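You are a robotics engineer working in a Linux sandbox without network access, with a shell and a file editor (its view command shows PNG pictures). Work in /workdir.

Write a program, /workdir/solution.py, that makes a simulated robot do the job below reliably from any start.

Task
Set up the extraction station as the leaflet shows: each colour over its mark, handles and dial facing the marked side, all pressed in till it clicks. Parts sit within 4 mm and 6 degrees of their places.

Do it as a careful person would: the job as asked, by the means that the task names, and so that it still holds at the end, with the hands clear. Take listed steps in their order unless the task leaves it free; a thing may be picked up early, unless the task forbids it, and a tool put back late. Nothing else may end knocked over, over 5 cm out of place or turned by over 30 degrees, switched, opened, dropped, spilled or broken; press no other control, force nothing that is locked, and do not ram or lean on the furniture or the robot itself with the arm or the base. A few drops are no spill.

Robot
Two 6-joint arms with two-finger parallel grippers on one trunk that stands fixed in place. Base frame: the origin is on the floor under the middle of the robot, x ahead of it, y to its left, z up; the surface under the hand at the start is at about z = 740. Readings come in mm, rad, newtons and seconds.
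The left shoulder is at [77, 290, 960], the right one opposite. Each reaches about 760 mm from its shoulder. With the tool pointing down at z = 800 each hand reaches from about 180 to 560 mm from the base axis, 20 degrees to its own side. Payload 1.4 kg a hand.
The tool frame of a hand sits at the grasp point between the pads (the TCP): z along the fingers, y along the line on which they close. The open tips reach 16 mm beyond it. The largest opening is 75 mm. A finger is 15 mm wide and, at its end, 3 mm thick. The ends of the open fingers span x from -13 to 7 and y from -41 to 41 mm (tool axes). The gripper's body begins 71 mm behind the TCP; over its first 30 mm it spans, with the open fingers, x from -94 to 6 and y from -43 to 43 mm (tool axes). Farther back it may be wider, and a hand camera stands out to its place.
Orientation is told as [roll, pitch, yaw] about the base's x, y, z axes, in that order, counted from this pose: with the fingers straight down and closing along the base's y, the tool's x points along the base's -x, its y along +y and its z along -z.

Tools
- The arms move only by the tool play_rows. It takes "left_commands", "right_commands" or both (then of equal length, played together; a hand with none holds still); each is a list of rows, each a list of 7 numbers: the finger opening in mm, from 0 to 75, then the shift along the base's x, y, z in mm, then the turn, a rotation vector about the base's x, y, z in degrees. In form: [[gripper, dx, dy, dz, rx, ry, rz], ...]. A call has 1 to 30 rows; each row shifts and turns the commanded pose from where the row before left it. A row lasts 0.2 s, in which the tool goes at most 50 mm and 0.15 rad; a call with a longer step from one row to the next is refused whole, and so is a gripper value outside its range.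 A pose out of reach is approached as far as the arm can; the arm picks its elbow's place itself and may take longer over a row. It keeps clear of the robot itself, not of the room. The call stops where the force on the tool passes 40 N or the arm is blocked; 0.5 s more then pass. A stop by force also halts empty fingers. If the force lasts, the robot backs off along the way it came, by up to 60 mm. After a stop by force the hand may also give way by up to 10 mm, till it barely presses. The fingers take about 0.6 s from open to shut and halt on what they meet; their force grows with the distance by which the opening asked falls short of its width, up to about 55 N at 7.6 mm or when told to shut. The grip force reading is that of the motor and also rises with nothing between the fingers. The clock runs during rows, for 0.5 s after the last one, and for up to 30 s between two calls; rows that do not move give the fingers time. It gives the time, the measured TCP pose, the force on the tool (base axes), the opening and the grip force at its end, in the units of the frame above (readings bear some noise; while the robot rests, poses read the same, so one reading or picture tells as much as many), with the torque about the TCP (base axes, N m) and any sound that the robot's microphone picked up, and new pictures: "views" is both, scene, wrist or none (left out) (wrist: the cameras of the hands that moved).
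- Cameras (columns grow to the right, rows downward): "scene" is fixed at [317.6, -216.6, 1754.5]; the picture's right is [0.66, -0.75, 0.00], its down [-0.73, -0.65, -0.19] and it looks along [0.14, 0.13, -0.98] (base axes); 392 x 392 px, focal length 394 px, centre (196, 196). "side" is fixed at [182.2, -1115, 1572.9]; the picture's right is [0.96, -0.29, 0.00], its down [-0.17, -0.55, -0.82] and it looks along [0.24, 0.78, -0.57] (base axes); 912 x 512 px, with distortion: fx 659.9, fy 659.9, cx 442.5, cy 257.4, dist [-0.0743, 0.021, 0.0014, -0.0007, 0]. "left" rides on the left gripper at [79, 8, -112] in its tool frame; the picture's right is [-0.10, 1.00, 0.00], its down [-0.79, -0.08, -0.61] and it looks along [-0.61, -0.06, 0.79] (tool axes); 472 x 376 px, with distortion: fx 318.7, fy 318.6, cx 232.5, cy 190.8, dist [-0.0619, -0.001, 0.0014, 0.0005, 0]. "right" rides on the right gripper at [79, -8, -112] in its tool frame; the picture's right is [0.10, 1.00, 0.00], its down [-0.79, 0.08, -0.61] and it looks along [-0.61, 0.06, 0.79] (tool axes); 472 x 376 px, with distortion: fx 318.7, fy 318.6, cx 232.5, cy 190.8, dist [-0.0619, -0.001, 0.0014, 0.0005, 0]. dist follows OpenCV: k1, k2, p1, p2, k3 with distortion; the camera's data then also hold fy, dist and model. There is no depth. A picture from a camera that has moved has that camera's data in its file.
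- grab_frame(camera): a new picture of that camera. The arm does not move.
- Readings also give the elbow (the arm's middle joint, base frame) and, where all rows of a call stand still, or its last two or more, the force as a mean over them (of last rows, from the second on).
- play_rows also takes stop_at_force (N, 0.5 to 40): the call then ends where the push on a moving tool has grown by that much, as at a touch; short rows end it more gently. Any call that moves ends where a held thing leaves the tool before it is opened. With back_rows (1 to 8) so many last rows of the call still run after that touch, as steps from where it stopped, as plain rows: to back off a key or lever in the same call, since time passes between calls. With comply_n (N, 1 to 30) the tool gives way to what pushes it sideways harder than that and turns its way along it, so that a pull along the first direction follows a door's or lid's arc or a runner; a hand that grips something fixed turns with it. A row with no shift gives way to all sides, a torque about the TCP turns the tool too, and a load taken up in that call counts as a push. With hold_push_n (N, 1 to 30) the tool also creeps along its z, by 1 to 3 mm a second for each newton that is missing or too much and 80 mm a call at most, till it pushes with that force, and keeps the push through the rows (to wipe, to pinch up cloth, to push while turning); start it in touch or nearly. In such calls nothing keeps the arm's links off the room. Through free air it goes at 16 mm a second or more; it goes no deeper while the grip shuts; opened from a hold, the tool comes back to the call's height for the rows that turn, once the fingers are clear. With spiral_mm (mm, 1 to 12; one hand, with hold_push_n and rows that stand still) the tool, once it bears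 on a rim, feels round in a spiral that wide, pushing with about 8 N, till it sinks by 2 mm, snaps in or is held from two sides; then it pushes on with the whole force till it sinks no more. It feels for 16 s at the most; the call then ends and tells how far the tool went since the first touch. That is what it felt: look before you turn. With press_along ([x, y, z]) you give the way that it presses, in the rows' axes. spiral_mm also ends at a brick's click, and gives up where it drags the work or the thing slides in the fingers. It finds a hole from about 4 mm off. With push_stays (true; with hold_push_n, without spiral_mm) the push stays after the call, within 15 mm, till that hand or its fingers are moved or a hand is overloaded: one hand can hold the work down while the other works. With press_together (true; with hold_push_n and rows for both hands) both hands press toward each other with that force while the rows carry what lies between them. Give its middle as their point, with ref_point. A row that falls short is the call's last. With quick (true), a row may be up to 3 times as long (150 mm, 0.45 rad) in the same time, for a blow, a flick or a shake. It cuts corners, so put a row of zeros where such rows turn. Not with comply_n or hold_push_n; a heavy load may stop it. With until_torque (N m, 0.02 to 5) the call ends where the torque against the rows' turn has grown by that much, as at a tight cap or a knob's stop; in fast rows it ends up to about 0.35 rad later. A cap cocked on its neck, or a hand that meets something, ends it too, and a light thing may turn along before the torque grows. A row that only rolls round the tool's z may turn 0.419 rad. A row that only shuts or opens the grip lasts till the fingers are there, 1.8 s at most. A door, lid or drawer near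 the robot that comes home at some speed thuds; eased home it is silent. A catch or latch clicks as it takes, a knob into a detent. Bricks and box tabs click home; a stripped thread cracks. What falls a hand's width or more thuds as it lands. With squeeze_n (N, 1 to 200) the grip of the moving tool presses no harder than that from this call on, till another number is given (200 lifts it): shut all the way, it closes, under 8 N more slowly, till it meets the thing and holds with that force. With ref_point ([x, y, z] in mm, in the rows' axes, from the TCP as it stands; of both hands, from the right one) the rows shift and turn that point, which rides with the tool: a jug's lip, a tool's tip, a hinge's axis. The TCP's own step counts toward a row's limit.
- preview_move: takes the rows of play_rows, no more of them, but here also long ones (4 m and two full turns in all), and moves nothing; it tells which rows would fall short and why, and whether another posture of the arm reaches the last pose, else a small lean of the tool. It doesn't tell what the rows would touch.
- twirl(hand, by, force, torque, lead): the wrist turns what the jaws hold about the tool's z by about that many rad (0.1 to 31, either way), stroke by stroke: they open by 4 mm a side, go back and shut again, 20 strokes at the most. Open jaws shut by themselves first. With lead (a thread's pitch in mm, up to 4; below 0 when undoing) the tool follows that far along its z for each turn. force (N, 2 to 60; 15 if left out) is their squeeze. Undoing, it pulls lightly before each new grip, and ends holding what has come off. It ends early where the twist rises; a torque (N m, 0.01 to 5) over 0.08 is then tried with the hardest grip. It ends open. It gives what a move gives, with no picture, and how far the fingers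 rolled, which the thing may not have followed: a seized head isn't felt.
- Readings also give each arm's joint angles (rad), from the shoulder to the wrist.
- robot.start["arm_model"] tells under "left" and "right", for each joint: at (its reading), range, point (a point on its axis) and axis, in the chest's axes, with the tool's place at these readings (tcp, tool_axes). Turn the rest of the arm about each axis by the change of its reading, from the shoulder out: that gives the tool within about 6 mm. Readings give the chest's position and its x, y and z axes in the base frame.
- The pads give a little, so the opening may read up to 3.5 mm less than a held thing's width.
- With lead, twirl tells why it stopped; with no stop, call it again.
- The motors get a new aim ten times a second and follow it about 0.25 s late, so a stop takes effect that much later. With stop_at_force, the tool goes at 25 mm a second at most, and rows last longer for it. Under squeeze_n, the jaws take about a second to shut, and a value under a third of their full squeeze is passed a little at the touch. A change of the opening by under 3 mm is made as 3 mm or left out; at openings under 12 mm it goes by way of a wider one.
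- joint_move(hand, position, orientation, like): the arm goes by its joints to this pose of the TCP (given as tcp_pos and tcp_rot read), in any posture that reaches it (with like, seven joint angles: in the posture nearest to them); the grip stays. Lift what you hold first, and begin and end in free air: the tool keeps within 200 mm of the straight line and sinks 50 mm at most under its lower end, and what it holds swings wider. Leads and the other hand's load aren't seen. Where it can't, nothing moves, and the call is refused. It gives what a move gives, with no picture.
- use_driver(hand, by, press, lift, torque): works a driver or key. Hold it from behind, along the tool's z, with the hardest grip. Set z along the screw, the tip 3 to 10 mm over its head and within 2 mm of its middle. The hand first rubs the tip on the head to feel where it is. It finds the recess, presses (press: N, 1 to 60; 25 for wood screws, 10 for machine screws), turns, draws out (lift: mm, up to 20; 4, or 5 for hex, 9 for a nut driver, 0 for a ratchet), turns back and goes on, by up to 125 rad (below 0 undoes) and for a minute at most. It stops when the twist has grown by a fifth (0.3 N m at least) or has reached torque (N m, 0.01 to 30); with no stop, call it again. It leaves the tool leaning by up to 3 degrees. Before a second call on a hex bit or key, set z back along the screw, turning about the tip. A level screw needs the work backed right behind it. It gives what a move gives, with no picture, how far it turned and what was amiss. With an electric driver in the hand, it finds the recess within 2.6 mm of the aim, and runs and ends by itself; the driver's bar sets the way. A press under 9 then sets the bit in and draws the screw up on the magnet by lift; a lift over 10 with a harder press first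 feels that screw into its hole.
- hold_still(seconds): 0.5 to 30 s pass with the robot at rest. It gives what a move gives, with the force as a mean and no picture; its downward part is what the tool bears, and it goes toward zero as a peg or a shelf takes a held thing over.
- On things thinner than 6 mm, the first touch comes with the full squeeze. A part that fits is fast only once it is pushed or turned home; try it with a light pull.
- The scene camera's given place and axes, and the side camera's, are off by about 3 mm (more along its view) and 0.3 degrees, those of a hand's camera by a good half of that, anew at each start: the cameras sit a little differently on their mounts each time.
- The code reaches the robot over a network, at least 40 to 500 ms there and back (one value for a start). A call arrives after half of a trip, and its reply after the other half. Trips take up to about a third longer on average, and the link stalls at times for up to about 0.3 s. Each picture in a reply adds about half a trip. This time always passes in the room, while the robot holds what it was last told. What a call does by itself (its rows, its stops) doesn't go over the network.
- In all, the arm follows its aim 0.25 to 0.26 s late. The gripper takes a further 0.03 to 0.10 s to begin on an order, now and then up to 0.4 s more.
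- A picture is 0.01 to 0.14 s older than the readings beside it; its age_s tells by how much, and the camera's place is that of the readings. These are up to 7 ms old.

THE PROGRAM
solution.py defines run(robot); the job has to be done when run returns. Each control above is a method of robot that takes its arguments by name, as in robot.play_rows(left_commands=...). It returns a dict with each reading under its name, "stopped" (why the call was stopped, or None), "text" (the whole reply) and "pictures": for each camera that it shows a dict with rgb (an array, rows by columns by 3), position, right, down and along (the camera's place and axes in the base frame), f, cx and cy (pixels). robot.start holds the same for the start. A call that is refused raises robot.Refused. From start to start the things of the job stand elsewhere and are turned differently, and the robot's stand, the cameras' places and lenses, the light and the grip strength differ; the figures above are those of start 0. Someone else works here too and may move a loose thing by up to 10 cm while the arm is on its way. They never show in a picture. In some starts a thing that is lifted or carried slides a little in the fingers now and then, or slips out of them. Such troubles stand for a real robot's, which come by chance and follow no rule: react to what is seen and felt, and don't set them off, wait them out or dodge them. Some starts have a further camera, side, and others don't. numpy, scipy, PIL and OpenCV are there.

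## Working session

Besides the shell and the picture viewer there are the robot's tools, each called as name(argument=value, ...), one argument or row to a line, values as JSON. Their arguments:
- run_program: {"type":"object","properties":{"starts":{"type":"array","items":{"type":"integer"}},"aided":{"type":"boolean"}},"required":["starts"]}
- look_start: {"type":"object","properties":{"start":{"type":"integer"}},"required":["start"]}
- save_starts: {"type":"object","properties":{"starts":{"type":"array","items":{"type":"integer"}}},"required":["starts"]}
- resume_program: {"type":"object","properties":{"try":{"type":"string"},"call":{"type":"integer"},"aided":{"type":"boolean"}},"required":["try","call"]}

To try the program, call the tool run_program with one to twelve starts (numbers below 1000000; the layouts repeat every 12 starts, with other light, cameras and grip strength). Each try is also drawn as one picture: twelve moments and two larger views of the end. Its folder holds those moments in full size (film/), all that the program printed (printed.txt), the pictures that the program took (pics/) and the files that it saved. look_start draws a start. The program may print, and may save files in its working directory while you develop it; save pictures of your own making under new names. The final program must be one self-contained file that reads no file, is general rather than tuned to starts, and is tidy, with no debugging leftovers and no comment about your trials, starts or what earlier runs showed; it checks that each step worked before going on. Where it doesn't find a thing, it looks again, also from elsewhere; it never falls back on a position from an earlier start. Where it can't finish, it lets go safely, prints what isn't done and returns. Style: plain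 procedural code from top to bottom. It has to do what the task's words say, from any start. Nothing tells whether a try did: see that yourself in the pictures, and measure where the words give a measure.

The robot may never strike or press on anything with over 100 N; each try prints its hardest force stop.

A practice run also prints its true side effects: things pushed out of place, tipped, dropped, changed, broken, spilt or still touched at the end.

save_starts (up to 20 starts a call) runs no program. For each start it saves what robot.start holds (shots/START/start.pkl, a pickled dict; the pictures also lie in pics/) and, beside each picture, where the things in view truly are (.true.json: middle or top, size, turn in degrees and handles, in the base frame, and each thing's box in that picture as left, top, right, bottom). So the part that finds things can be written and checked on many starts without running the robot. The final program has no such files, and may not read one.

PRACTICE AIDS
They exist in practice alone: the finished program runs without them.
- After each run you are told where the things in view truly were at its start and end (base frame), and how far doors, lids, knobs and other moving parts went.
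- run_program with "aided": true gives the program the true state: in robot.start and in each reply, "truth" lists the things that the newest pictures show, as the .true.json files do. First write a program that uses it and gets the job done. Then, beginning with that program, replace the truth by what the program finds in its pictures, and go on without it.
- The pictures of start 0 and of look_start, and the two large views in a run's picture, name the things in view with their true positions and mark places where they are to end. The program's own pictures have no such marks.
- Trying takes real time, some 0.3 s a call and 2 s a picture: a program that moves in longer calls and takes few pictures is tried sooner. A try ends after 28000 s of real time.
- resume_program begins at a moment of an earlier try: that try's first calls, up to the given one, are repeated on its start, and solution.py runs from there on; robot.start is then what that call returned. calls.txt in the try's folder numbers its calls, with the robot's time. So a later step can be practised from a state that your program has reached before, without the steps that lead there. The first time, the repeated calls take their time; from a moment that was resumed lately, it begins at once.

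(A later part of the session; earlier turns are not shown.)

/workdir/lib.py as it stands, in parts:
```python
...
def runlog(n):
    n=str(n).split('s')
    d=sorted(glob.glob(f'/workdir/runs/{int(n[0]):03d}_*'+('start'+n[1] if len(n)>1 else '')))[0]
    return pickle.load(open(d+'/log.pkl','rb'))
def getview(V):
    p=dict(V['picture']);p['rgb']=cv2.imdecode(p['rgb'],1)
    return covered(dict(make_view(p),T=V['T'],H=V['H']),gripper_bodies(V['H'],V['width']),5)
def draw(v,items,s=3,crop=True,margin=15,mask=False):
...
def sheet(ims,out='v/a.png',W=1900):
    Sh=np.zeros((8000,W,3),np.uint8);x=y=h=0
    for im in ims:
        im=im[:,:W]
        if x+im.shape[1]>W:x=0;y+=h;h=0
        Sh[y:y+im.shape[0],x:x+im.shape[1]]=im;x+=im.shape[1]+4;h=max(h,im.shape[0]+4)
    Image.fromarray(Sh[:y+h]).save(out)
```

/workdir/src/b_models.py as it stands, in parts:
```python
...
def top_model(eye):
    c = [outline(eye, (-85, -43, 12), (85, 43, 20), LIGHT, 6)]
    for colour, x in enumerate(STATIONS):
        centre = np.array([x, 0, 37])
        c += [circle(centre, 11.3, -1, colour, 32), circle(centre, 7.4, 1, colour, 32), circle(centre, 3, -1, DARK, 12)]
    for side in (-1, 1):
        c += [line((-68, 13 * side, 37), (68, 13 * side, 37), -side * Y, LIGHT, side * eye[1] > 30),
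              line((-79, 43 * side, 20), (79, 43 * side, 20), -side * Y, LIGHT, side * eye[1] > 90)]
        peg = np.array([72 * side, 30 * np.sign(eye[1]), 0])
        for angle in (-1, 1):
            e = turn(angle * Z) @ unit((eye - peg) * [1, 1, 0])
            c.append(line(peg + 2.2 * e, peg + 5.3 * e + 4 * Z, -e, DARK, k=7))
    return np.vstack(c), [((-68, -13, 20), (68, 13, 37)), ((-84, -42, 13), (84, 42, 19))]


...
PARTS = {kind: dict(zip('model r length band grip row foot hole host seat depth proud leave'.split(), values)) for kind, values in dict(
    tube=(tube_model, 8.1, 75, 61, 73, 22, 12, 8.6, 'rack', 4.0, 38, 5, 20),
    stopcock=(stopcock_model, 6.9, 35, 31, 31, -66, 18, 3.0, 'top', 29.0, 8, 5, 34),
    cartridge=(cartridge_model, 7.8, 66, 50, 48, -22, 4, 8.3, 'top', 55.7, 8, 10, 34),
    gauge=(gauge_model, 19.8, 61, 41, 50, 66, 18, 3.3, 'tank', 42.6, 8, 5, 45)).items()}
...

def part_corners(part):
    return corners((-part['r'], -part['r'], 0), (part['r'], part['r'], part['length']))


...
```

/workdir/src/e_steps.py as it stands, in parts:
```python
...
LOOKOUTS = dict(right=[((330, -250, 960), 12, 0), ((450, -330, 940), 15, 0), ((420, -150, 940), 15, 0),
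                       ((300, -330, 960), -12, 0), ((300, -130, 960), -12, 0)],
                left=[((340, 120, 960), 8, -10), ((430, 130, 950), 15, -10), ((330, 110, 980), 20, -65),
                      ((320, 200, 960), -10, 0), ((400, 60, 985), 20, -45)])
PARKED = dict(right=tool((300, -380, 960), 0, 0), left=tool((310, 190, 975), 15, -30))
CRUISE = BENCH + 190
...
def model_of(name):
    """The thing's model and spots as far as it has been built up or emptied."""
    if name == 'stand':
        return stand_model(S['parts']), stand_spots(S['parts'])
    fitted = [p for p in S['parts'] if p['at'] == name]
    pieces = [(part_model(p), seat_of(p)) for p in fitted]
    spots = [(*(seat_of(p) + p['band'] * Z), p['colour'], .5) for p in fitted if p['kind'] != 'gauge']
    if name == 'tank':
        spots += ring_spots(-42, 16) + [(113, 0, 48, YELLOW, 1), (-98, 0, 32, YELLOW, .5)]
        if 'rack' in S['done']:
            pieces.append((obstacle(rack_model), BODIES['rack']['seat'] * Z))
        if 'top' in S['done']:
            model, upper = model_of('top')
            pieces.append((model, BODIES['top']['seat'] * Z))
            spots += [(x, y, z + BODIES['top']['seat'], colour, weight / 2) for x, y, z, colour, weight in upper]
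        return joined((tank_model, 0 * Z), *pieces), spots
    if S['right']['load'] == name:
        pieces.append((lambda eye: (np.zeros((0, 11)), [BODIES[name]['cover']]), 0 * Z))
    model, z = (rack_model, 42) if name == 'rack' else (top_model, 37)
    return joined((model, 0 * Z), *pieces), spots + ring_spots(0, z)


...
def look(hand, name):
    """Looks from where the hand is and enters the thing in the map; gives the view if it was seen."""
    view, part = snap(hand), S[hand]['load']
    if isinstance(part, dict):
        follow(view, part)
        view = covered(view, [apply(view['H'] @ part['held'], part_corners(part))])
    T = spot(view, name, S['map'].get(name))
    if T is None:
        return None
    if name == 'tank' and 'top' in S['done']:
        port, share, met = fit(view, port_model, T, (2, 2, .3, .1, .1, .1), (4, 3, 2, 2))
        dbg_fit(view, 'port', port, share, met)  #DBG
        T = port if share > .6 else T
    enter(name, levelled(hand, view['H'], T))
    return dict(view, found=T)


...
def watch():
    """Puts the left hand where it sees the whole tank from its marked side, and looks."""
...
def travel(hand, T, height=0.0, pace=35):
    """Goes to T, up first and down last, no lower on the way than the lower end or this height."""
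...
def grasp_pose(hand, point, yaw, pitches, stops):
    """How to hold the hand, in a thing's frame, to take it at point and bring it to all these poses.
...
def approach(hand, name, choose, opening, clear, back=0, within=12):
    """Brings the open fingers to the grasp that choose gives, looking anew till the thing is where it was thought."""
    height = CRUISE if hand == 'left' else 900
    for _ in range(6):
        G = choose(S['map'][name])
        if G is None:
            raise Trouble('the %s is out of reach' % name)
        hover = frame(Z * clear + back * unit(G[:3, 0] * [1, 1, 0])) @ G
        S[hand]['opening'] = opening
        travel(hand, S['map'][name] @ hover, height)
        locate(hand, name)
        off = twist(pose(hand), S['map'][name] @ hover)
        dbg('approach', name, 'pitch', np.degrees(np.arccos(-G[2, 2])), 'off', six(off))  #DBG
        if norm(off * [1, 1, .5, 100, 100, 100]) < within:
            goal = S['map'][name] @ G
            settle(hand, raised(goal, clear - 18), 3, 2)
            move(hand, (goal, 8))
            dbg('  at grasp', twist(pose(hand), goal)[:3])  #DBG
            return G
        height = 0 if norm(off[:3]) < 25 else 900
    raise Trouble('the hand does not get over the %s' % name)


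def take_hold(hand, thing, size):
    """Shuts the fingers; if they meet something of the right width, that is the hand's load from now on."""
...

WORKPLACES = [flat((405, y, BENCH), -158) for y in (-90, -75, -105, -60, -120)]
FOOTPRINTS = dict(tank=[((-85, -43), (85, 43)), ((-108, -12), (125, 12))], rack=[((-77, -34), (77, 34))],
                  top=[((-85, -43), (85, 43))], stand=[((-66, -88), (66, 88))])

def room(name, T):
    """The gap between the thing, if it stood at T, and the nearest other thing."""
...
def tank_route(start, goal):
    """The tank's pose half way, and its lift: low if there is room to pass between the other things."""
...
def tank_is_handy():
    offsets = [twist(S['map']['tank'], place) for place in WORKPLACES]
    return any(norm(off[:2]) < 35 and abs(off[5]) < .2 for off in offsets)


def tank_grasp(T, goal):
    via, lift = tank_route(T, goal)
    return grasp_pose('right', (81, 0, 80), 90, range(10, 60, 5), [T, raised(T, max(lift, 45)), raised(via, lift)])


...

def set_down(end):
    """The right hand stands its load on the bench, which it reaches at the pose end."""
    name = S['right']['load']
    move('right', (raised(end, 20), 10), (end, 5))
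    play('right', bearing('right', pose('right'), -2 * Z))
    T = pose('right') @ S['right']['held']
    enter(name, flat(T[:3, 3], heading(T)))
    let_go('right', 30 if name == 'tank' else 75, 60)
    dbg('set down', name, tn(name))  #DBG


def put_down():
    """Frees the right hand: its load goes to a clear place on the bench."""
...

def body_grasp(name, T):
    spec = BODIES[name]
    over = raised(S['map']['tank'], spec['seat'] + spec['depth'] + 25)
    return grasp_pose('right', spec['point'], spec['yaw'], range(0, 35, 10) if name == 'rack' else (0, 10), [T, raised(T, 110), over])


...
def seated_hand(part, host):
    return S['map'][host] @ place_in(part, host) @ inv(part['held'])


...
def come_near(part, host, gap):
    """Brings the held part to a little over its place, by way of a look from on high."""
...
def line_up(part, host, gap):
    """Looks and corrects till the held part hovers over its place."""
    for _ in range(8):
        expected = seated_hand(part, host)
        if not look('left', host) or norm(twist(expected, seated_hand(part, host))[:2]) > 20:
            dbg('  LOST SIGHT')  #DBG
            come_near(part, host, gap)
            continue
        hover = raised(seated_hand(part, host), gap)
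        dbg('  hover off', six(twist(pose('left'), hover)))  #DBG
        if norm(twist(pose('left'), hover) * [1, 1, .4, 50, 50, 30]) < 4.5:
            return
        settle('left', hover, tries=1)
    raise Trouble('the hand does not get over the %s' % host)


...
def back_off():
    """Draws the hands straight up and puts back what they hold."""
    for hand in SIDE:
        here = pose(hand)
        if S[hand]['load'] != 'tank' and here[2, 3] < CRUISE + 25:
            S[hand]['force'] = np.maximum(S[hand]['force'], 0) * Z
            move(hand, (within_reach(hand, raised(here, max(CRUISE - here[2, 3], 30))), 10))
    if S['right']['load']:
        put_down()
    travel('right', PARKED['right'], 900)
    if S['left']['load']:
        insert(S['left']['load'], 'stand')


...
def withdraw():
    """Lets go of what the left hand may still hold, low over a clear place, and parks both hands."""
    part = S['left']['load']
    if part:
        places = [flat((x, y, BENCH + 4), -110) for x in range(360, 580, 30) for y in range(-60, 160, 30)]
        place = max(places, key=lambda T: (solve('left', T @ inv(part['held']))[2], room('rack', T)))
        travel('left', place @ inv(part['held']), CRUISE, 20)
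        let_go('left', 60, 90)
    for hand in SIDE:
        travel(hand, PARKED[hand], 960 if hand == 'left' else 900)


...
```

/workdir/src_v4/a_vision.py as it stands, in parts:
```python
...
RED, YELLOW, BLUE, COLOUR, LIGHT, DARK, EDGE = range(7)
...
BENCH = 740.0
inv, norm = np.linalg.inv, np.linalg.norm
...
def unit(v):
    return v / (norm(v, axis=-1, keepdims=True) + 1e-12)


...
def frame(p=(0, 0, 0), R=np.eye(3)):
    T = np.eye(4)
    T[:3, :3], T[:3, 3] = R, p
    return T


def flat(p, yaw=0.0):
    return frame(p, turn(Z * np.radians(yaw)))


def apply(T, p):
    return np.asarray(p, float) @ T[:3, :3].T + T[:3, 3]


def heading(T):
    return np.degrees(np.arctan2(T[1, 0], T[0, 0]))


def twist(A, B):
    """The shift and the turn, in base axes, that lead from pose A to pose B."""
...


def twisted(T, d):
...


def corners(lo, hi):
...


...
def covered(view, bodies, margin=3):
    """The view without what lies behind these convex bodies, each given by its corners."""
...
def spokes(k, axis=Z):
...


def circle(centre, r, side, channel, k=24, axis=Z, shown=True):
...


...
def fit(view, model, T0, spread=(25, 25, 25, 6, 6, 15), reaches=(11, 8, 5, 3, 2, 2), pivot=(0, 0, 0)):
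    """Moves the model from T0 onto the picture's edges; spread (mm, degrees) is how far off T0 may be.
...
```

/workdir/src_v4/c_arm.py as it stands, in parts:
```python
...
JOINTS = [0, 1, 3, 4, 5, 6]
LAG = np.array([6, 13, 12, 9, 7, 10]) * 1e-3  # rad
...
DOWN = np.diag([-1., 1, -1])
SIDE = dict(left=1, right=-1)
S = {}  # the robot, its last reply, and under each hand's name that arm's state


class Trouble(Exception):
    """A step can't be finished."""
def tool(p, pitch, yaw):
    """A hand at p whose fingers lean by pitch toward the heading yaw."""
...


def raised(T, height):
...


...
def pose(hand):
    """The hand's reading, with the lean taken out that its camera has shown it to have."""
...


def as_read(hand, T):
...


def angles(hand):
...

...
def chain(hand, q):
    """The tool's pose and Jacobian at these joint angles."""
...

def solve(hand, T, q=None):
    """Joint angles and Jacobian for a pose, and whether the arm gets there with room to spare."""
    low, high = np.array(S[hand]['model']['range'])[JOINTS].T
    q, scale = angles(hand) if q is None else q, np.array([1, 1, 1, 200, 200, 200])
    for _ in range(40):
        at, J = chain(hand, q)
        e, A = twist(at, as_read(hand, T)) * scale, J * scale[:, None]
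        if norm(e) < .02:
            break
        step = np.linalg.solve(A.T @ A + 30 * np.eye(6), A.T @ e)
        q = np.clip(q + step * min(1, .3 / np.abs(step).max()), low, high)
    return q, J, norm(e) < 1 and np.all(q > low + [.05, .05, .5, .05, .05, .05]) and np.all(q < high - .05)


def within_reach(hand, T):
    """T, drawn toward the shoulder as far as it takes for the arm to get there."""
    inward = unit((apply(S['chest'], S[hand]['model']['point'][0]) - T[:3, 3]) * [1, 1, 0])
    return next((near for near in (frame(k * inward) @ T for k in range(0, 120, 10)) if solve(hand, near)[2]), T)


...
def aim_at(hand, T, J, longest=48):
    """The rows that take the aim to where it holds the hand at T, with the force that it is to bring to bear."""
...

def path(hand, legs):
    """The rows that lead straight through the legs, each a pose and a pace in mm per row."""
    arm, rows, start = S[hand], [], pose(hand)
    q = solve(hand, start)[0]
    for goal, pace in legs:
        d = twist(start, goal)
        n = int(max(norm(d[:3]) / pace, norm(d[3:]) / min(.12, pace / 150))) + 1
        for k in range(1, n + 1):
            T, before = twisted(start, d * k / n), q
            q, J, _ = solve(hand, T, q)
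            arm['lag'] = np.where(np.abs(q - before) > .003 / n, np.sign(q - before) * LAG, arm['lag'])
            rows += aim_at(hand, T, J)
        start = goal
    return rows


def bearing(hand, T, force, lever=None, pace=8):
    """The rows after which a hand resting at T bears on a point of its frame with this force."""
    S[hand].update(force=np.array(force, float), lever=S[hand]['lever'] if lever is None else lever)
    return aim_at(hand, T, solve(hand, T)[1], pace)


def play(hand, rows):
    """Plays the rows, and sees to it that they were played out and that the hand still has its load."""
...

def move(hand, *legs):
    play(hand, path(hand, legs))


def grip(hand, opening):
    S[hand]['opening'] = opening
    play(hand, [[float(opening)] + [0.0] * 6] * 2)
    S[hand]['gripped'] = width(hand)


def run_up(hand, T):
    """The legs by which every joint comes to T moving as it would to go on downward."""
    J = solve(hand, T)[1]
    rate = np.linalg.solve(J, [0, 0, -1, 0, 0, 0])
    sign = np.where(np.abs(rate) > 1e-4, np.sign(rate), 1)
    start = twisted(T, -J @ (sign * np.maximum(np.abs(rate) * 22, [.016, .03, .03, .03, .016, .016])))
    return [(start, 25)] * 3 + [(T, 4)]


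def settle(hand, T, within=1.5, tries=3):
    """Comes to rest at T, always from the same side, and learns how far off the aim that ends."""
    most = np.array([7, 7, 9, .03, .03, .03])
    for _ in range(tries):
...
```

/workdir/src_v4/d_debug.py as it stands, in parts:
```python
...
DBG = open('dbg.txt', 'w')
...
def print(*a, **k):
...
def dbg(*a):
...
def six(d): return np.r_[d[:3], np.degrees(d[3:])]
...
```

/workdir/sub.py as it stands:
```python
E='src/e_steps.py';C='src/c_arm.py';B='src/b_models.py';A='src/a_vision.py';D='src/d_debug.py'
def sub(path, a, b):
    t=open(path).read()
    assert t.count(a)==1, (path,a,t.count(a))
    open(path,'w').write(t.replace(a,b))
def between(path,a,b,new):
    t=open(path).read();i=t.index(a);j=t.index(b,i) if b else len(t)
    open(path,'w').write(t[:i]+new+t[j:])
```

```bash
cd /workdir; cat an12.py; python3 - <<'E'
from lib import *
np.set_printoptions(precision=2)
print(np.array(S['right']['model']['range']))
print(np.array(S['right']['model']['axis']), S['right']['model']['at'])
L,V=runlog('28s38')
for i,l in enumerate(L[:32]):
    r=l['reply'];print(i+1,l['name'],r['right_tcp_pos'],np.degrees(r['right_tcp_rot']).round(),np.array(r['right_joint angles']),r['right_width'],[ (x['centre'],x['yaw'],x['tilt']) for x in r['truth'] if 'vacuum tank' in x['name']],[t for t in r['text'].split('\n') if 'joints allow' in t][:0])
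print(L[10]['reply']['text'])
E
```

```text
from lib import *
L,V=runlog(sys.argv[1])
for i in map(int,sys.argv[3:]):
    l=L[i-1];r=l['reply'];h=sys.argv[2]
    print(i,l['name'],r[h+'_tcp_pos'],np.degrees(r[h+'_tcp_rot']),r[h+'_joint angles'],'aim',l['state'][h]['aim'][:3,3], 'other',r['right_tcp_pos' if h=='left' else 'left_tcp_pos'])
    a=l['args'].get(h+'_commands')
    if a: print('    rows',len(a),np.array(a[0]),np.array(a[-1]))
print(S['left']['model']['range'])
[[-2.58  3.02]
 [-1.54  2.06]
 [ 0.    0.  ]
 [ 0.03  3.05]
 [-1.54  1.54]
 [ 0.03  3.11]
 [-2.06  2.06]]
[[ 0.    0.    1.  ]
 [-0.49  0.87  0.  ]
 [ 0.    0.    0.  ]
 [-0.49  0.87  0.  ]
 [-0.49  0.87  0.  ]
 [-0.87 -0.49 -0.01]
 [ 0.    0.01 -1.  ]] [0.51435, 0.23475, 0.0, 1.40761, 1.49313, 1.56399, 0.51051]
1 joint_move [266.4, -64.0, 990.5] [-0. -0.  0.] [0.76 0.27 0.   1.47 1.39 1.58 0.76] 75.2 [([593.0, -121.0, 786.0], -111.0, 0)] []
2 joint_move [331.8, -247.2, 960.0] [  0. -12.  -0.] [0.18 0.   0.   1.89 1.05 1.6  0.18] 75.2 [([593.0, -121.0, 786.0], -111.0, 0)] []
3 play_rows [330.2, -248.2, 959.4] [  0. -12.  -0.] [ 0.18 -0.    0.    1.9   1.05  1.61  0.18] 75.2 [([593.0, -121.0, 786.0], -111.0, 0)] []
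4 play_rows [329.9, -249.9, 959.6] [ -1. -12.  -0.] [ 0.19 -0.02  0.    1.91  1.04  1.64  0.19] 75.2 [([593.0, -121.0, 786.0], -111.0, 0)] []
5 play_rows [329.7, -249.7, 959.5] [ -1. -12.  -0.] [ 0.19 -0.02  0.    1.91  1.04  1.64  0.19] 75.2 [([593.0, -121.0, 786.0], -111.0, 0)] []
6 play_rows [524.7, -168.7, 862.8] [ -1. -21. -19.] [0.3  0.75 0.   1.25 0.85 1.8  0.61] 30.4 [([641.0, -90.0, 786.0], -115.0, 0)] []
7 play_rows [596.3, -107.7, 865.6] [ -2. -51. -21.] [0.49 0.84 0.   1.25 0.41 2.23 0.65] 30.4 [([674.0, -66.0, 786.0], -114.0, 0)] []
8 play_rows [643.9, -128.3, 849.5] [ -1. -51. -23.] [0.41 1.01 0.   1.02 0.43 2.18 0.6 ] 30.4 [([674.0, -66.0, 786.0], -114.0, 0)] []
9 play_rows [643.8, -128.4, 823.2] [ -1. -51. -23.] [0.41 1.04 0.   1.06 0.35 2.19 0.59] 30.4 [([674.0, -66.0, 786.0], -114.0, 0)] []
10 play_rows [644.2, -128.5, 822.2] [ -1. -51. -23.] [0.41 1.05 0.   1.06 0.35 2.19 0.59] 6.0 [([674.0, -67.0, 786.0], -114.0, 0)] []
11 play_rows [369.6, -125.0, 845.6] [ -4. -51. -58.] [0.79 0.65 0.   1.65 1.22 2.4  2.  ] 6.0 [([432.0, -96.0, 805.0], -153.0, 3)] []
12 hold_still [369.5, -125.1, 845.5] [ -4. -51. -58.] [0.79 0.65 0.   1.65 1.22 2.4  2.  ] 6.0 [([432.0, -96.0, 805.0], -153.0, 3)] []
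13 joint_move [359.7, -125.6, 837.4] [ -8. -49. -56.] [0.79 0.66 0.   1.66 1.22 2.35 1.98] 6.0 [([420.0, -95.0, 795.0], -153.0, 6)] []
14 play_rows [353.0, -127.7, 907.9] [ -4. -50. -58.] [0.81 0.5  0.   1.6  1.41 2.38 2.01] 6.0 [([414.0, -97.0, 867.0], -153.0, 3)] []
15 hold_still [353.0, -127.6, 908.0] [ -4. -50. -58.] [0.81 0.5  0.   1.6  1.41 2.38 2.01] 6.0 [([414.0, -97.0, 867.0], -153.0, 3)] []
16 joint_move [341.2, -127.7, 895.2] [-10. -47. -54.] [0.81 0.52 0.   1.61 1.41 2.32 1.98] 6.0 [([399.0, -96.0, 851.0], -153.0, 8)] []
17 play_rows [340.9, -127.5, 895.0] [-10. -47. -54.] [0.81 0.52 0.   1.61 1.41 2.32 1.98] 6.0 [([399.0, -96.0, 851.0], -153.0, 8)] []
18 play_rows [626.8, -98.2, 917.4] [ 14. -57. -37.] [0.48 0.81 0.   1.2  0.31 2.25 0.69] 30.0 [([391.0, -93.0, 786.0], -145.0, 0)] []
19 play_rows [333.4, -242.5, 969.4] [  2. -14.  -0.] [ 0.19 -0.04  0.    1.9   1.03  1.59  0.19] 30.0 [([391.0, -93.0, 786.0], -145.0, 0)] []
20 play_rows [456.0, -323.9, 954.5] [  1. -18.  -0.] [-0.07  0.35  0.    1.5   0.97  1.53 -0.07] 30.0 [([391.0, -93.0, 786.0], -145.0, 0)] []
21 play_rows [426.3, -139.3, 956.6] [  3. -18.  -1.] [0.41 0.36 0.   1.49 0.98 1.66 0.4 ] 30.0 [([391.0, -93.0, 786.0], -145.0, 0)] []
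22 play_rows [284.1, -325.6, 970.8] [ 1. 15.  1.] [-0.09  0.22  0.    1.69  1.49  1.57 -0.1 ] 30.0 [([391.0, -93.0, 786.0], -145.0, 0)] []
23 play_rows [309.8, -79.0, 872.9] [  4.  -9. -54.] [0.68 0.24 0.   1.97 0.87 1.74 1.62] 30.0 [([391.0, -93.0, 786.0], -145.0, 0)] []
24 play_rows [313.6, -83.8, 872.9] [  4. -10. -55.] [0.66 0.24 0.   1.97 0.87 1.74 1.6 ] 30.0 [([391.0, -93.0, 786.0], -145.0, 0)] []
25 play_rows [315.4, -85.9, 872.7] [  4. -10. -55.] [0.65 0.24 0.   1.97 0.87 1.75 1.6 ] 30.0 [([391.0, -93.0, 786.0], -145.0, 0)] []
26 play_rows [314.4, -84.4, 872.8] [  4. -10. -55.] [0.66 0.24 0.   1.97 0.87 1.75 1.61] 30.0 [([391.0, -93.0, 786.0], -145.0, 0)] []
27 play_rows [312.9, -82.3, 872.9] [  4. -10. -54.] [0.67 0.24 0.   1.97 0.87 1.75 1.61] 30.0 [([391.0, -93.0, 786.0], -145.0, 0)] []
28 play_rows [340.2, -106.7, 927.2] [  7. -40. -68.] [0.83 0.37 0.   1.66 1.34 2.25 2.05] 30.0 [([391.0, -93.0, 786.0], -145.0, 0)] []
29 hold_still [340.2, -106.5, 927.1] [  7. -40. -68.] [0.83 0.37 0.   1.66 1.34 2.25 2.05] 30.0 [([391.0, -93.0, 786.0], -145.0, 0)] []
30 joint_move [340.4, -106.8, 927.2] [  7. -40. -68.] [0.82 0.37 0.   1.66 1.34 2.25 2.05] 30.0 [([391.0, -93.0, 786.0], -145.0, 0)] []
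31 play_rows [340.4, -106.8, 927.1] [  7. -40. -68.] [0.82 0.37 0.   1.66 1.34 2.25 2.05] 30.0 [([391.0, -93.0, 786.0], -145.0, 0)] []
32 play_rows [319.3, -79.6, 878.3] [  6. -10. -55.] [0.66 0.24 0.   1.95 0.86 1.74 1.6 ] 30.0 [([391.0, -93.0, 786.0], -145.0, 0)] []
time_s: 30.1
left_tcp_pos: [308.2, 191.7, 974.0]
left_tcp_rot: [0.004, -0.176, -0.525]
left_ft_force: [1.8, -1.3, 0.4]
left_wrist_torque: [0.04, -0.06, 0.02]
left_width: 75.2
left_grip_force: 0.1
left_joint angles: [0.419, -0.002, 0.0, 1.836, 1.131, 1.555, -0.105]
left_elbow: [78.0, 291.9, 1224.1]
right_tcp_pos: [369.6, -125.0, 845.6]
right_tcp_rot: [-0.063, -0.89, -1.018]
right_ft_force: [4.8, 4.4, -7.8]
right_wrist_torque: [-0.34, 0.47, 0.09]
right_width: 6.0
right_grip_force: 52.5
right_joint angles: [0.787, 0.648, 0.0, 1.646, 1.215, 2.403, 2.0]
right_elbow: [187.0, -173.0, 1170.2]
right hand out of reach, approached as far as the arm can: row 27 (row 27: joint 6 at its end (1 is at the shoulder); short by 6.0 mm and 0.017 rad)
right joints allow a turn about the tool's z of: [0.0, -4.189]
chest position: [0.1, 0.0, 959.7]
chest axes: [[1.0, 0.0, -0.0001], [0.0, 1.0, 0.0], [0.0001, 0.0, 1.0]]
```

```bash
cd /workdir; sed -n 1,50p runs/028_start35/dbg.txt | cut -c1-240; grep -B12 -A3 "Trouble" runs/028_start34/dbg.txt | cut -c1-240
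```

```text
[3 3s]   see #0 stand [497.8  95.3 730.8] rpy [ -3.5  -0.2 -89.5] 0.83 568
[3 3s] tube [(np.float32(1.190835), (2, 1, 0)), (np.float32(3.0), (2, 0, 1))]
[3 3s] stopcock [(np.float32(1.219739), (0, 2, 1)), (np.float32(3.0), (1, 2, 0))]
[3 3s] cartridge [(np.float32(1.1884556), (2, 0, 1)), (np.float32(3.0), (2, 1, 0))]
[3 3s]   see #1 rack [ 371.3 -267.4  743.2] rpy [   1.5    0.7 -105.6] 0.89 275
[3 3s]   see #2 tank [ 530.4 -122.1  744.3] rpy [  0.8  -0.2 -69.9] 0.77 162
[3 3s]   no top in #3
[4 7s]   no top in #4
[5 10s]   see #5 top [ 570.2 -381.2  744.6] rpy [  0.4  -1.  -90.7] 0.93 282
[7 14s]   see #6 tank [ 574.8 -129.4  745.1] rpy [  0.3   0.8 -69.3] 0.73 157
[7 14s] approach tank pitch 20.00 off [47.6 -8.8  0.8  0.8  0.1  0.2]
[8 16s]   see #7 tank [ 618.6 -147.2  745.4] rpy [  0.1  -0.3 -67.6] 0.74 168
[8 16s] approach tank pitch 30.00 off [ 45.8 -13.2   2.1  -0.1  -0.3   1.4]
[9 18s]   see #8 tank [ 618.5 -148.5  746.9] rpy [  0.1  -0.2 -67.7] 0.82 149
[9 18s] approach tank pitch 35.00 off [ 0.3 -0.3  5.2 -0.1 -0.2 -0.2]
[10 22s] settle right [ 1.6 -0.7  1.2 -0.1 -0.1  0.2] bias [ 1.1 -0.5  0.8 -0.1 -0.1  0.1]
[11 23s]   at grasp [-0.1  0.1  0.2]
[12 24s] grip tank 5.90 [([623.0, -155.0, 786.0], -68.0, 0)]
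[12 24s] tank goal [405. -75.] lift 30
[13 30s]    ! None ['right hand out of reach, approached as far as the arm can: row 27 (row 27: joint 6 at its end (1 is at the shoulder); short by 7.0 mm and 0.017 rad)']
Trouble with the rack: the right hand fell short.
[16 34s]    ! None ['right hand out of reach, approached as far as the arm can: row 5 (row 5: joint 6 at its end (1 is at the shoulder); short by 20.0 mm and 0.035 rad)']
Trouble in backing off: the right hand fell short.
[20 40s]   no tank in #9
[21 45s]   no tank in #10
[22 48s]   no tank in #11
[23 51s]   no tank in #12
[24 55s]   see #13 tank [357.5 -82.6 734.2] rpy [  -0.4   -1.1 -146.4] 0.52 121
[24 55s] approach tank pitch 35.00 off [ -19.1  239.4 -109.1  -26.   -43.5  -54.5]
[25 59s]   see #14 tank [362.9 -65.2 742.3] rpy [  -2.1    1.  -146.3] 0.78 162
[25 59s] approach tank pitch 10.00 off [-14.   -5.3  -7.3  -1.6   4.    0.9]
[26 60s]   see #15 tank [363.5 -70.3 743. ] rpy [  -0.3   -0.1 -146.3] 0.80 158
[26 60s] approach tank pitch 10.00 off [-8.2 -9.7 -7.4 -2.7  2.6  0.1]
[27 61s]   see #16 tank [364.1 -70.6 743.4] rpy [  -0.     0.1 -146.2] 0.80 158
[27 61s] approach tank pitch 10.00 off [ -8.3 -10.4  -7.8  -2.7   2.5   0.1]
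[28 62s]   see #17 tank [364.9 -72.4 743.7] rpy [   0.1   -0.1 -146.6] 0.80 159
[28 62s] approach tank pitch 10.00 off [ -8.3 -10.2  -7.5  -3.    2.4  -0.3]
[29 63s]   see #18 tank [365.6 -72.9 743.5] rpy [   0.1    0.1 -146.5] 0.79 158
[29 63s] approach tank pitch 10.00 off [-10.5  -9.8  -8.4  -2.9   2.6   0.8]
Trouble with the rack: the hand does not get over the tank.
[35 73s] set down tank [([362.0, -87.0, 786.0], -147.0, 0)]
[37 78s]   see #19 tank [370.4 -83.7 739.7] rpy [   0.8    0.2 -148.2] 0.76 178
[39 84s]   see #20 tank [363.6 -71.3 742.5] rpy [  -0.    -0.2 -146.4] 0.82 151
[39 84s] approach tank pitch 10.00 off [-3.2  8.   5.2  0.2  0.1  1.7]
[40 86s] settle right [ 0.9  0.8  1.4  0.6 -0.1  0.2] bias [ 1.7  0.1  1.8  0.3 -0.1  0.3]
[41 88s]   at grasp [ 1.5  0.8 -0.3]
[42 89s] grip tank 5.90 [([362.0, -87.0, 786.0], -147.0, 0)]
[42 89s] tank goal [405. -75.] lift 30
[48 100s] set down tank [([396.0, -93.0, 786.0], -158.0, 0)]
[50 105s]   see #21 tank [400.7 -90.9 737.8] rpy [  -0.1    0.4 -159.6] 0.85 188
[95 215s]   see #36 top [395.  -80.1 847.3] rpy [  -2.7    0.6 -159.2] 0.97 97
[95 215s] held [-0.1  0.  -0.  -0.  -0.2  0. ]
[96 219s] settle right [ 0.2  0.8 -1.3  0.2  0.  -0.1] bias [ 0.4  0.9 -4.   0.2  0.   0.2]
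[96 219s]   see #37 tank [391.6 -77.7 732.5] rpy [  -0.6   -0.1 -158.8] 0.79 157
[96 219s]   see #37 top [391.9 -78.3 834.1] rpy [   0.3   -0.2 -158.7] 0.85 185
[96 219s] rel [  0.1  -0.3 101.7] [ 0.8 -0.1  0.1] [([391.0, -85.0, 860.0], -159.0, 1)] [([384.0, -89.0, 786.0], -160.0, 0)]
[97 223s] entry [ 0.5  1.   0.7  0.2 -0.1  0.1] [([392.0, -86.0, 839.0], -159.0, 0)]
[100 229s] down [ 2.   1.  -0.   0.3 -0.2 -0.4]
[100 229s]   see #38 tank [392.8 -79.  735.8] rpy [   0.7    0.3 -158.6] 0.77 155
[100 229s]   see #38 top [394.  -79.9 815.4] rpy [  -0.     0.  -158.9] 0.84 186
[100 229s] rel [-1.2  2.2 79.5] [-0.7 -0.3 -0.3] [([393.0, -87.0, 839.0], -159.0, 0)] [([384.0, -89.0, 786.0], -160.0, 0)]
[103 234s]    ! None ['right hand out of reach, approached as far as the arm can: row 7 (row 7: joint 4 at its end (1 is at the shoulder); short by 19.0 mm and 0.0 rad)']
Trouble with the top: the right hand fell short.
[108 240s]   see #39 tank [390.1 -77.6 731.6] rpy [  -1.2   -0.4 -159. ] 0.71 144
[108 240s]   see #39 top [392.5 -79.6 812.1] rpy [  -0.4   -0.6 -159. ] 0.82 250
[108 240s] ===== top calls so far 148
```

```bash
cd /workdir; cat > an24.py <<'E'
from lib import *
# an24.py run ids : redo the tries of a view, show the best fit
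L,V=runlog(sys.argv[1]);ims=[]
for i in map(int,sys.argv[2:]):
    v=getview(V[i]);name,guess,wide,parts,done,load,free=V[i]['tries'][0]
    v['free']=cv2.imdecode(free,0);S.update(parts=[dict(p,**PARTS[p['kind']]) for p in parts],done=done);S['right']['load']=load
    m=model_of(name)[0]
    T,sh,met=max((fit(v,m,fit(v,m,T0)[0]) for T0 in [guess]+[frame(v['T'][:3,:3]@e)@guess for e in 9*spokes(6)]),key=lambda f:f[1])
    im=draw(v,[(m,T)],2,crop=False,mask=True);cv2.putText(im,'#%d %s %.2f %d'%(i,name,sh,met),(5,25),0,.8,(255,255,0),2);ims.append(im)
sheet(ims)
E
OMP_NUM_THREADS=1 python3 an24.py 28s28 86 87 98 99
```

```text
(no output)
```

View /workdir/v/a.png

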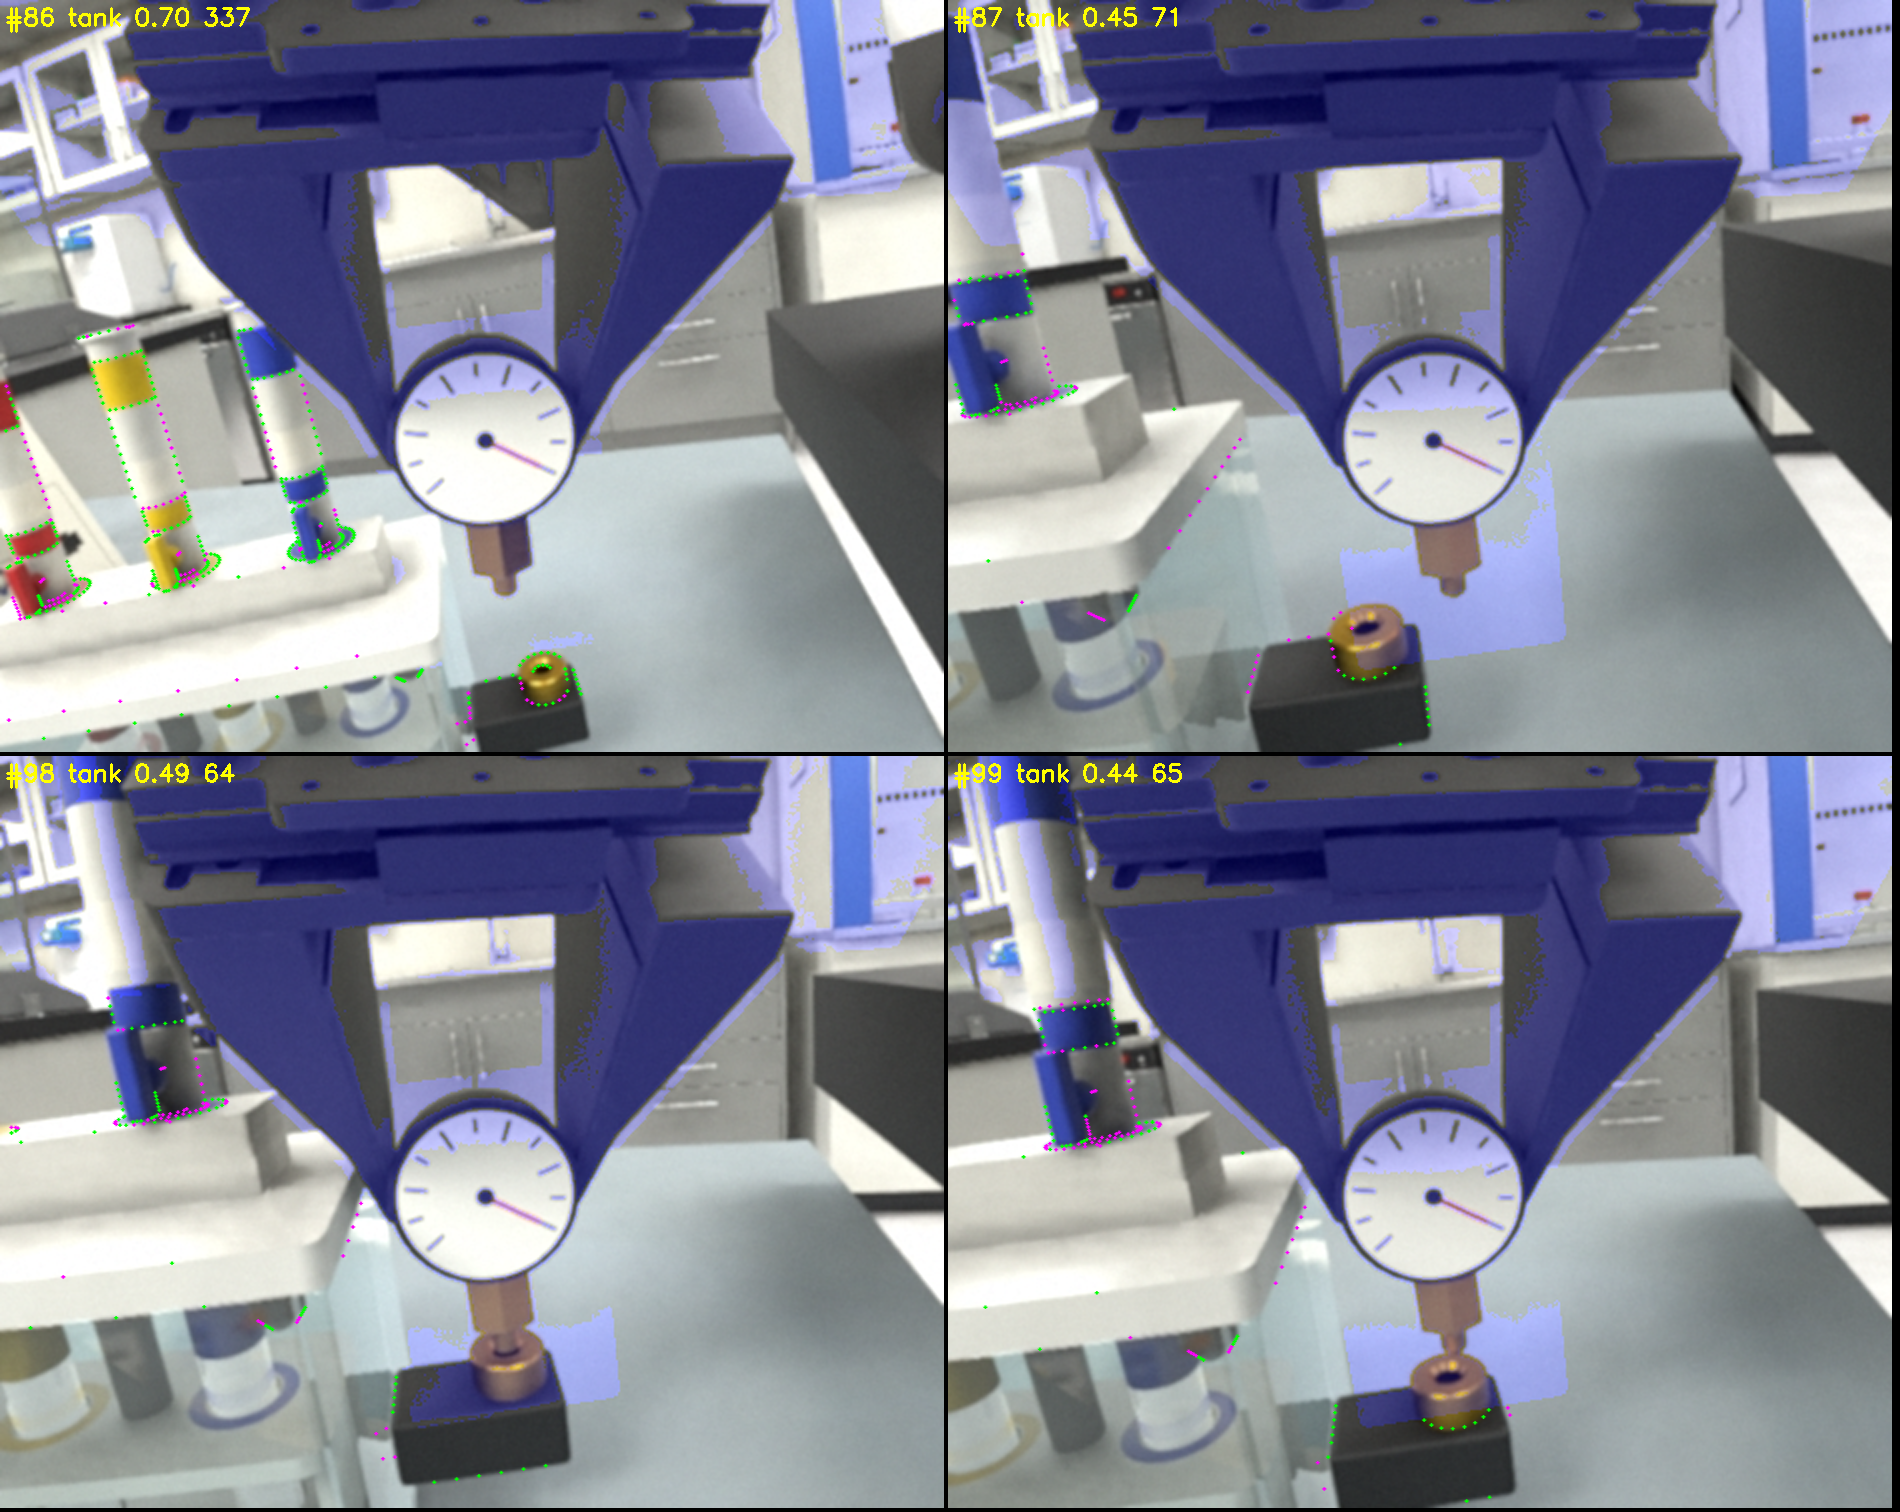

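```bash
cd /workdir; cat > /tmp/ed.py <<'E'
exec(open('/workdir/sub.py').read())
# vision
sub(B,'''        centre = np.array([x, 0, 37])
        c += [circle(centre, 11.3, -1, colour, 32), circle(centre, 7.4, 1, colour, 32), circle(centre, 3, -1, DARK, 12)]
''','''        centre = np.array([x, 0, 37])
        if unit(eye - centre)[2] > .25:
            c += [circle(centre, 11.3, -1, colour, 32), circle(centre, 7.4, 1, colour, 32), circle(centre, 3, -1, DARK, 12)]
''')
sub(B,'''def part_corners(part):
    return corners((-part['r'], -part['r'], 0), (part['r'], part['r'], part['length']))
''','''def part_bodies(part):
    """The corners of the boxes that the part takes up."""
    boxes = [(20, 9, 21, 61), (7, 8, 8, 21), (3, 3, 0, 8)] if part['kind'] == 'gauge' else [(part['r'], part['r'], 0, part['length'])]
    return [corners((-x, -y, z0), (x, y, z1)) for x, y, z0, z1 in boxes]
''')
sub(E,"view = covered(view, [apply(view['H'] @ part['held'], part_corners(part))])","view = covered(view, [apply(view['H'] @ part['held'], body) for body in part_bodies(part)])")
# arms
sub(C,'''SIDE = dict(left=1, right=-1)
''','''SIDE = dict(left=1, right=-1)
SCALE = np.array([1, 1, 1, 200, 200, 200])  # weighs a turn against a shift
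''')
between(C,'def solve(hand, T, q=None):','def within_reach(hand, T):','''def solve(hand, T, q=None):
    """Joint angles and Jacobian for a pose, or the nearest within the joints' range, and whether it is reached with ease."""
    def damped(A):
        return np.linalg.solve(A.T @ A + 30 * np.eye(6), A.T @ e)

    low, high = np.array(S[hand]['model']['range'])[JOINTS].T + [[.05, .05, .25, .05, .05, .05], [-.05] * 6]
    q = np.clip(angles(hand) if q is None else q, low, high)
    for _ in range(40):
        at, J = chain(hand, q)
        e, A = twist(at, as_read(hand, T)) * SCALE, J * SCALE[:, None]
        step = damped(A)
        step = damped(A * ~((q <= low) & (step < 0) | (q >= high) & (step > 0)))
        if np.abs(step).max() < 5e-5:
            break
        q = np.clip(q + step * min(1, .3 / np.abs(step).max()), low, high)
    return q, J, norm(e) < 1 and q[2] > .53


''')
between(C,'def path(hand, legs):','def bearing(','')
between(C,'def move(hand, *legs):','def grip(hand, opening):','''def move(hand, *legs):
    """Goes straight through the legs, each a pose and a pace in mm per row, as nearly as the joints allow."""
    arm, rows, start = S[hand], [], pose(hand)
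    q = solve(hand, start)[0]
    for goal, pace in legs:
        d = twist(start, goal)
        n = int(max(norm(d[:3]) / pace, norm(d[3:]) / min(.12, pace / 150))) + 1
        for k in range(1, n + 1):
            T, before = twisted(start, d * k / n), q
            q, J, reached = solve(hand, T, q)
            nearest = T if reached else twisted(chain(hand, q)[0], np.r_[0, 0, 0, arm['skew']])
            if norm(twist(nearest, T) * SCALE) > 40:
                play(hand, rows)
                raise Trouble('the %s hand does not reach that far' % hand)
            dbg('   clipped', six(twist(T, nearest))) if norm(twist(nearest, T) * SCALE) > 3 else None  #DBG
            arm['lag'] = np.where(np.abs(q - before) > .003 / n, np.sign(q - before) * LAG, arm['lag'])
            rows += aim_at(hand, nearest, J)
        start = goal
    play(hand, rows)


''')
# steps
sub(E,'''    height = CRUISE if hand == 'left' else 900
    for _ in range(6):
''','''    if S[hand]['load']:
        raise Trouble('the %s hand is not free' % hand)
    height = CRUISE if hand == 'left' else 900
    for _ in range(6):
''')
sub(E,'''WORKPLACES = [flat((405, y, BENCH), -158) for y in (-90, -75, -105, -60, -120)]
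''','''WORKPLACES = [flat((405, y, BENCH), -158) for y in (-90, -75, -105, -60, -120)]
WAYSIDE = [flat((x, y, BENCH), yaw) for x in (450, 500, 550, 590) for yaw in (-135, -110, -85) for y in (-90, -120, -150)]
''')
between(E,'def tank_grasp(T, goal):','def set_down(end):','''def tank_stops(start, goal):
    """The poses through which the tank is carried."""
    goal = raised(goal, start[2, 3] - BENCH)
    via, lift = tank_route(start, goal)
    return [start, raised(start, lift), raised(via, lift), raised(goal, lift), goal]


def tank_grasp(T, goal):
    """A grasp with which the tank gets all the way, else one with which it can at least be lifted."""
    choices = (grasp_pose('right', (81, 0, 80), 90, range(10, 65, 5), [raised(T, 45), *stops]) for stops in (tank_stops(T, goal), [T]))
    return next((G for G in choices if G is not None), None)


def carry_tank():
    """Carries the tank by its end wall to the roomiest workplace, or as far toward it as one grasp goes."""
    goal = max(WORKPLACES, key=lambda T: min(room('tank', T), 30))
    G = approach('right', 'tank', lambda T: tank_grasp(T, goal), 30, 45, 50)
    tank = S['map']['tank']
    routes = (tank_stops(tank, place) for place in [goal] + [T for T in WAYSIDE if room('tank', T) > 15])
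    stops = next((stops for stops in routes if all(solve('right', T @ G)[2] for T in stops)), None)
    if stops is None:
        raise Trouble('there is no way for the tank')
    take_hold('right', 'tank', 6)
    here = pose('right')
    S['right']['held'] = inv(here) @ tank
    _, lifted, via, over, end = [T @ inv(tank) @ here for T in stops]
    dbg('tank goal', stops[-1][:2, 3], heading(stops[-1]), 'lift', lifted[2, 3] - here[2, 3])  #DBG
    play('right', bearing('right', here, (8 if 'rack' in S['done'] else 6) * Z, apply(S['right']['held'], (8, 0, 40))))
    move('right', (raised(here, 20), 8), (lifted, 15), (via, 20), (over, 20))
    set_down(end)


def place_tank():
    """Sees to it that the tank stands where both hands reach it; gives the left hand's view of it there."""
    for _ in range(5):
        if tank_is_handy():
            view = watch()
            if tank_is_handy():
                return view
        travel('left', PARKED['left'], 960)
        carry_tank()
        if tank_is_handy():
            travel('right', PARKED['right'] if 'rack' in S['done'] else tool(*LOOKOUTS['right'][0]), 900)
    raise Trouble('the tank does not come within reach of both hands')


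''')
between(E,'''    if name == 'tank':
        places = [flat((*T[:2, 3], level)''','def body_grasp(name, T):','''    if name == 'tank':
        places = [flat((*T[:2, 3], level), heading(T))] + [raised(place, level - BENCH) for place in WORKPLACES + WAYSIDE]
    else:
        level = min(level, BENCH + 5)
        places = [flat((x, y, level), -95) for x, y in ((440, -370), (480, -330), (340, -370), (470, -260))]
    end = max(places, key=lambda place: (solve('right', place @ inv(held))[2], min(room(name, place), 15))) @ inv(held)
    if norm(twist(pose('right'), end)[:2]) > 15:
        travel('right', raised(end, 110), pose('right')[2, 3], 20)
    set_down(end)


''')
sub(E,'''    for _ in range(8):
        expected = seated_hand(part, host)
        if not look('left', host) or norm(twist(expected, seated_hand(part, host))[:2]) > 20:
            dbg('  LOST SIGHT')  #DBG
            come_near(part, host, gap)
            continue
''','''    lost = 0
    for _ in range(8):
        expected = seated_hand(part, host)
        if not look('left', host) or norm(twist(expected, seated_hand(part, host))[:2]) > 20:
            dbg('  LOST SIGHT')  #DBG
            lost += 1
            if lost > 2:
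                break
            come_near(part, host, gap)
            continue
''')
sub(E,'''    part = S['left']['load']
    if part:
''','''    if S['right']['load']:
        put_down()
    part = S['left']['load']
    if part:
''')
E
python3 /tmp/ed.py; grep -n "path(" src/c_arm.py src/e_steps.py; python3 build.py e_steps.py; python3 an12.py 28s34 right 100 101 102 103 104 | cut -c1-220
```

```text
1459 lines
100 play_rows [399.7, -91.0, 865.0] [-1.1  6.6 21.6] [0.534, 0.86, 0.0, 1.086, 1.314, 1.571, 0.155] aim [402.1 -87.8 849.9] other [336.8, 119.0, 975.5]
    rows 2 [ 0.   2.1  0.8 -5.3  0.1 -0.2 -0.1] [ 0.   2.1  0.8 -5.3  0.1 -0.2 -0.1]
101 play_rows [399.5, -91.3, 865.4] [-1.   6.7 21.6] [0.534, 0.859, 0.0, 1.086, 1.314, 1.569, 0.155] aim [399.7 -89.4 862. ] other [336.7, 119.0, 975.5]
    rows 2 [ 0.  -1.2 -0.8  6.1  0.1  0.3 -0. ] [ 0.  -1.2 -0.8  6.1  0.1  0.3 -0. ]
102 play_rows [400.7, -91.0, 865.0] [-0.9  6.4 21.8] [0.532, 0.859, 0.0, 1.086, 1.309, 1.571, 0.152] aim [399.7 -89.4 862. ] other [336.7, 119.1, 975.5]
    rows 2 [50.  0.  0.  0.  0.  0.  0.] [50.  0.  0.  0.  0.  0.  0.]
103 play_rows [398.8, -91.9, 915.4] [-1.1  7.6 21.5] [0.532, 0.866, 0.0, 0.88, 1.531, 1.569, 0.155] aim [399.4 -89.2 938.5] other [336.7, 119.2, 975.5]
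    rows 7 [50.   2.5  1.3 12.9  0.5 -0.6 -0.1] [50.  -0.1  0.  18.   0.   0.  -0. ]
104 hold_still [398.8, -91.9, 915.4] [-1.1  7.6 21.5] [0.532, 0.866, 0.0, 0.88, 1.531, 1.569, 0.155] aim [398.8 -91.9 915.4] other [336.7, 119.2, 975.5]
[[-2.58309, 3.01942], [-1.53589, 2.05949], [0.0, 0.0], [0.03491, 3.05433], [-1.53589, 1.53589], [0.03491, 3.10669], [-2.05949, 2.05949]]
```

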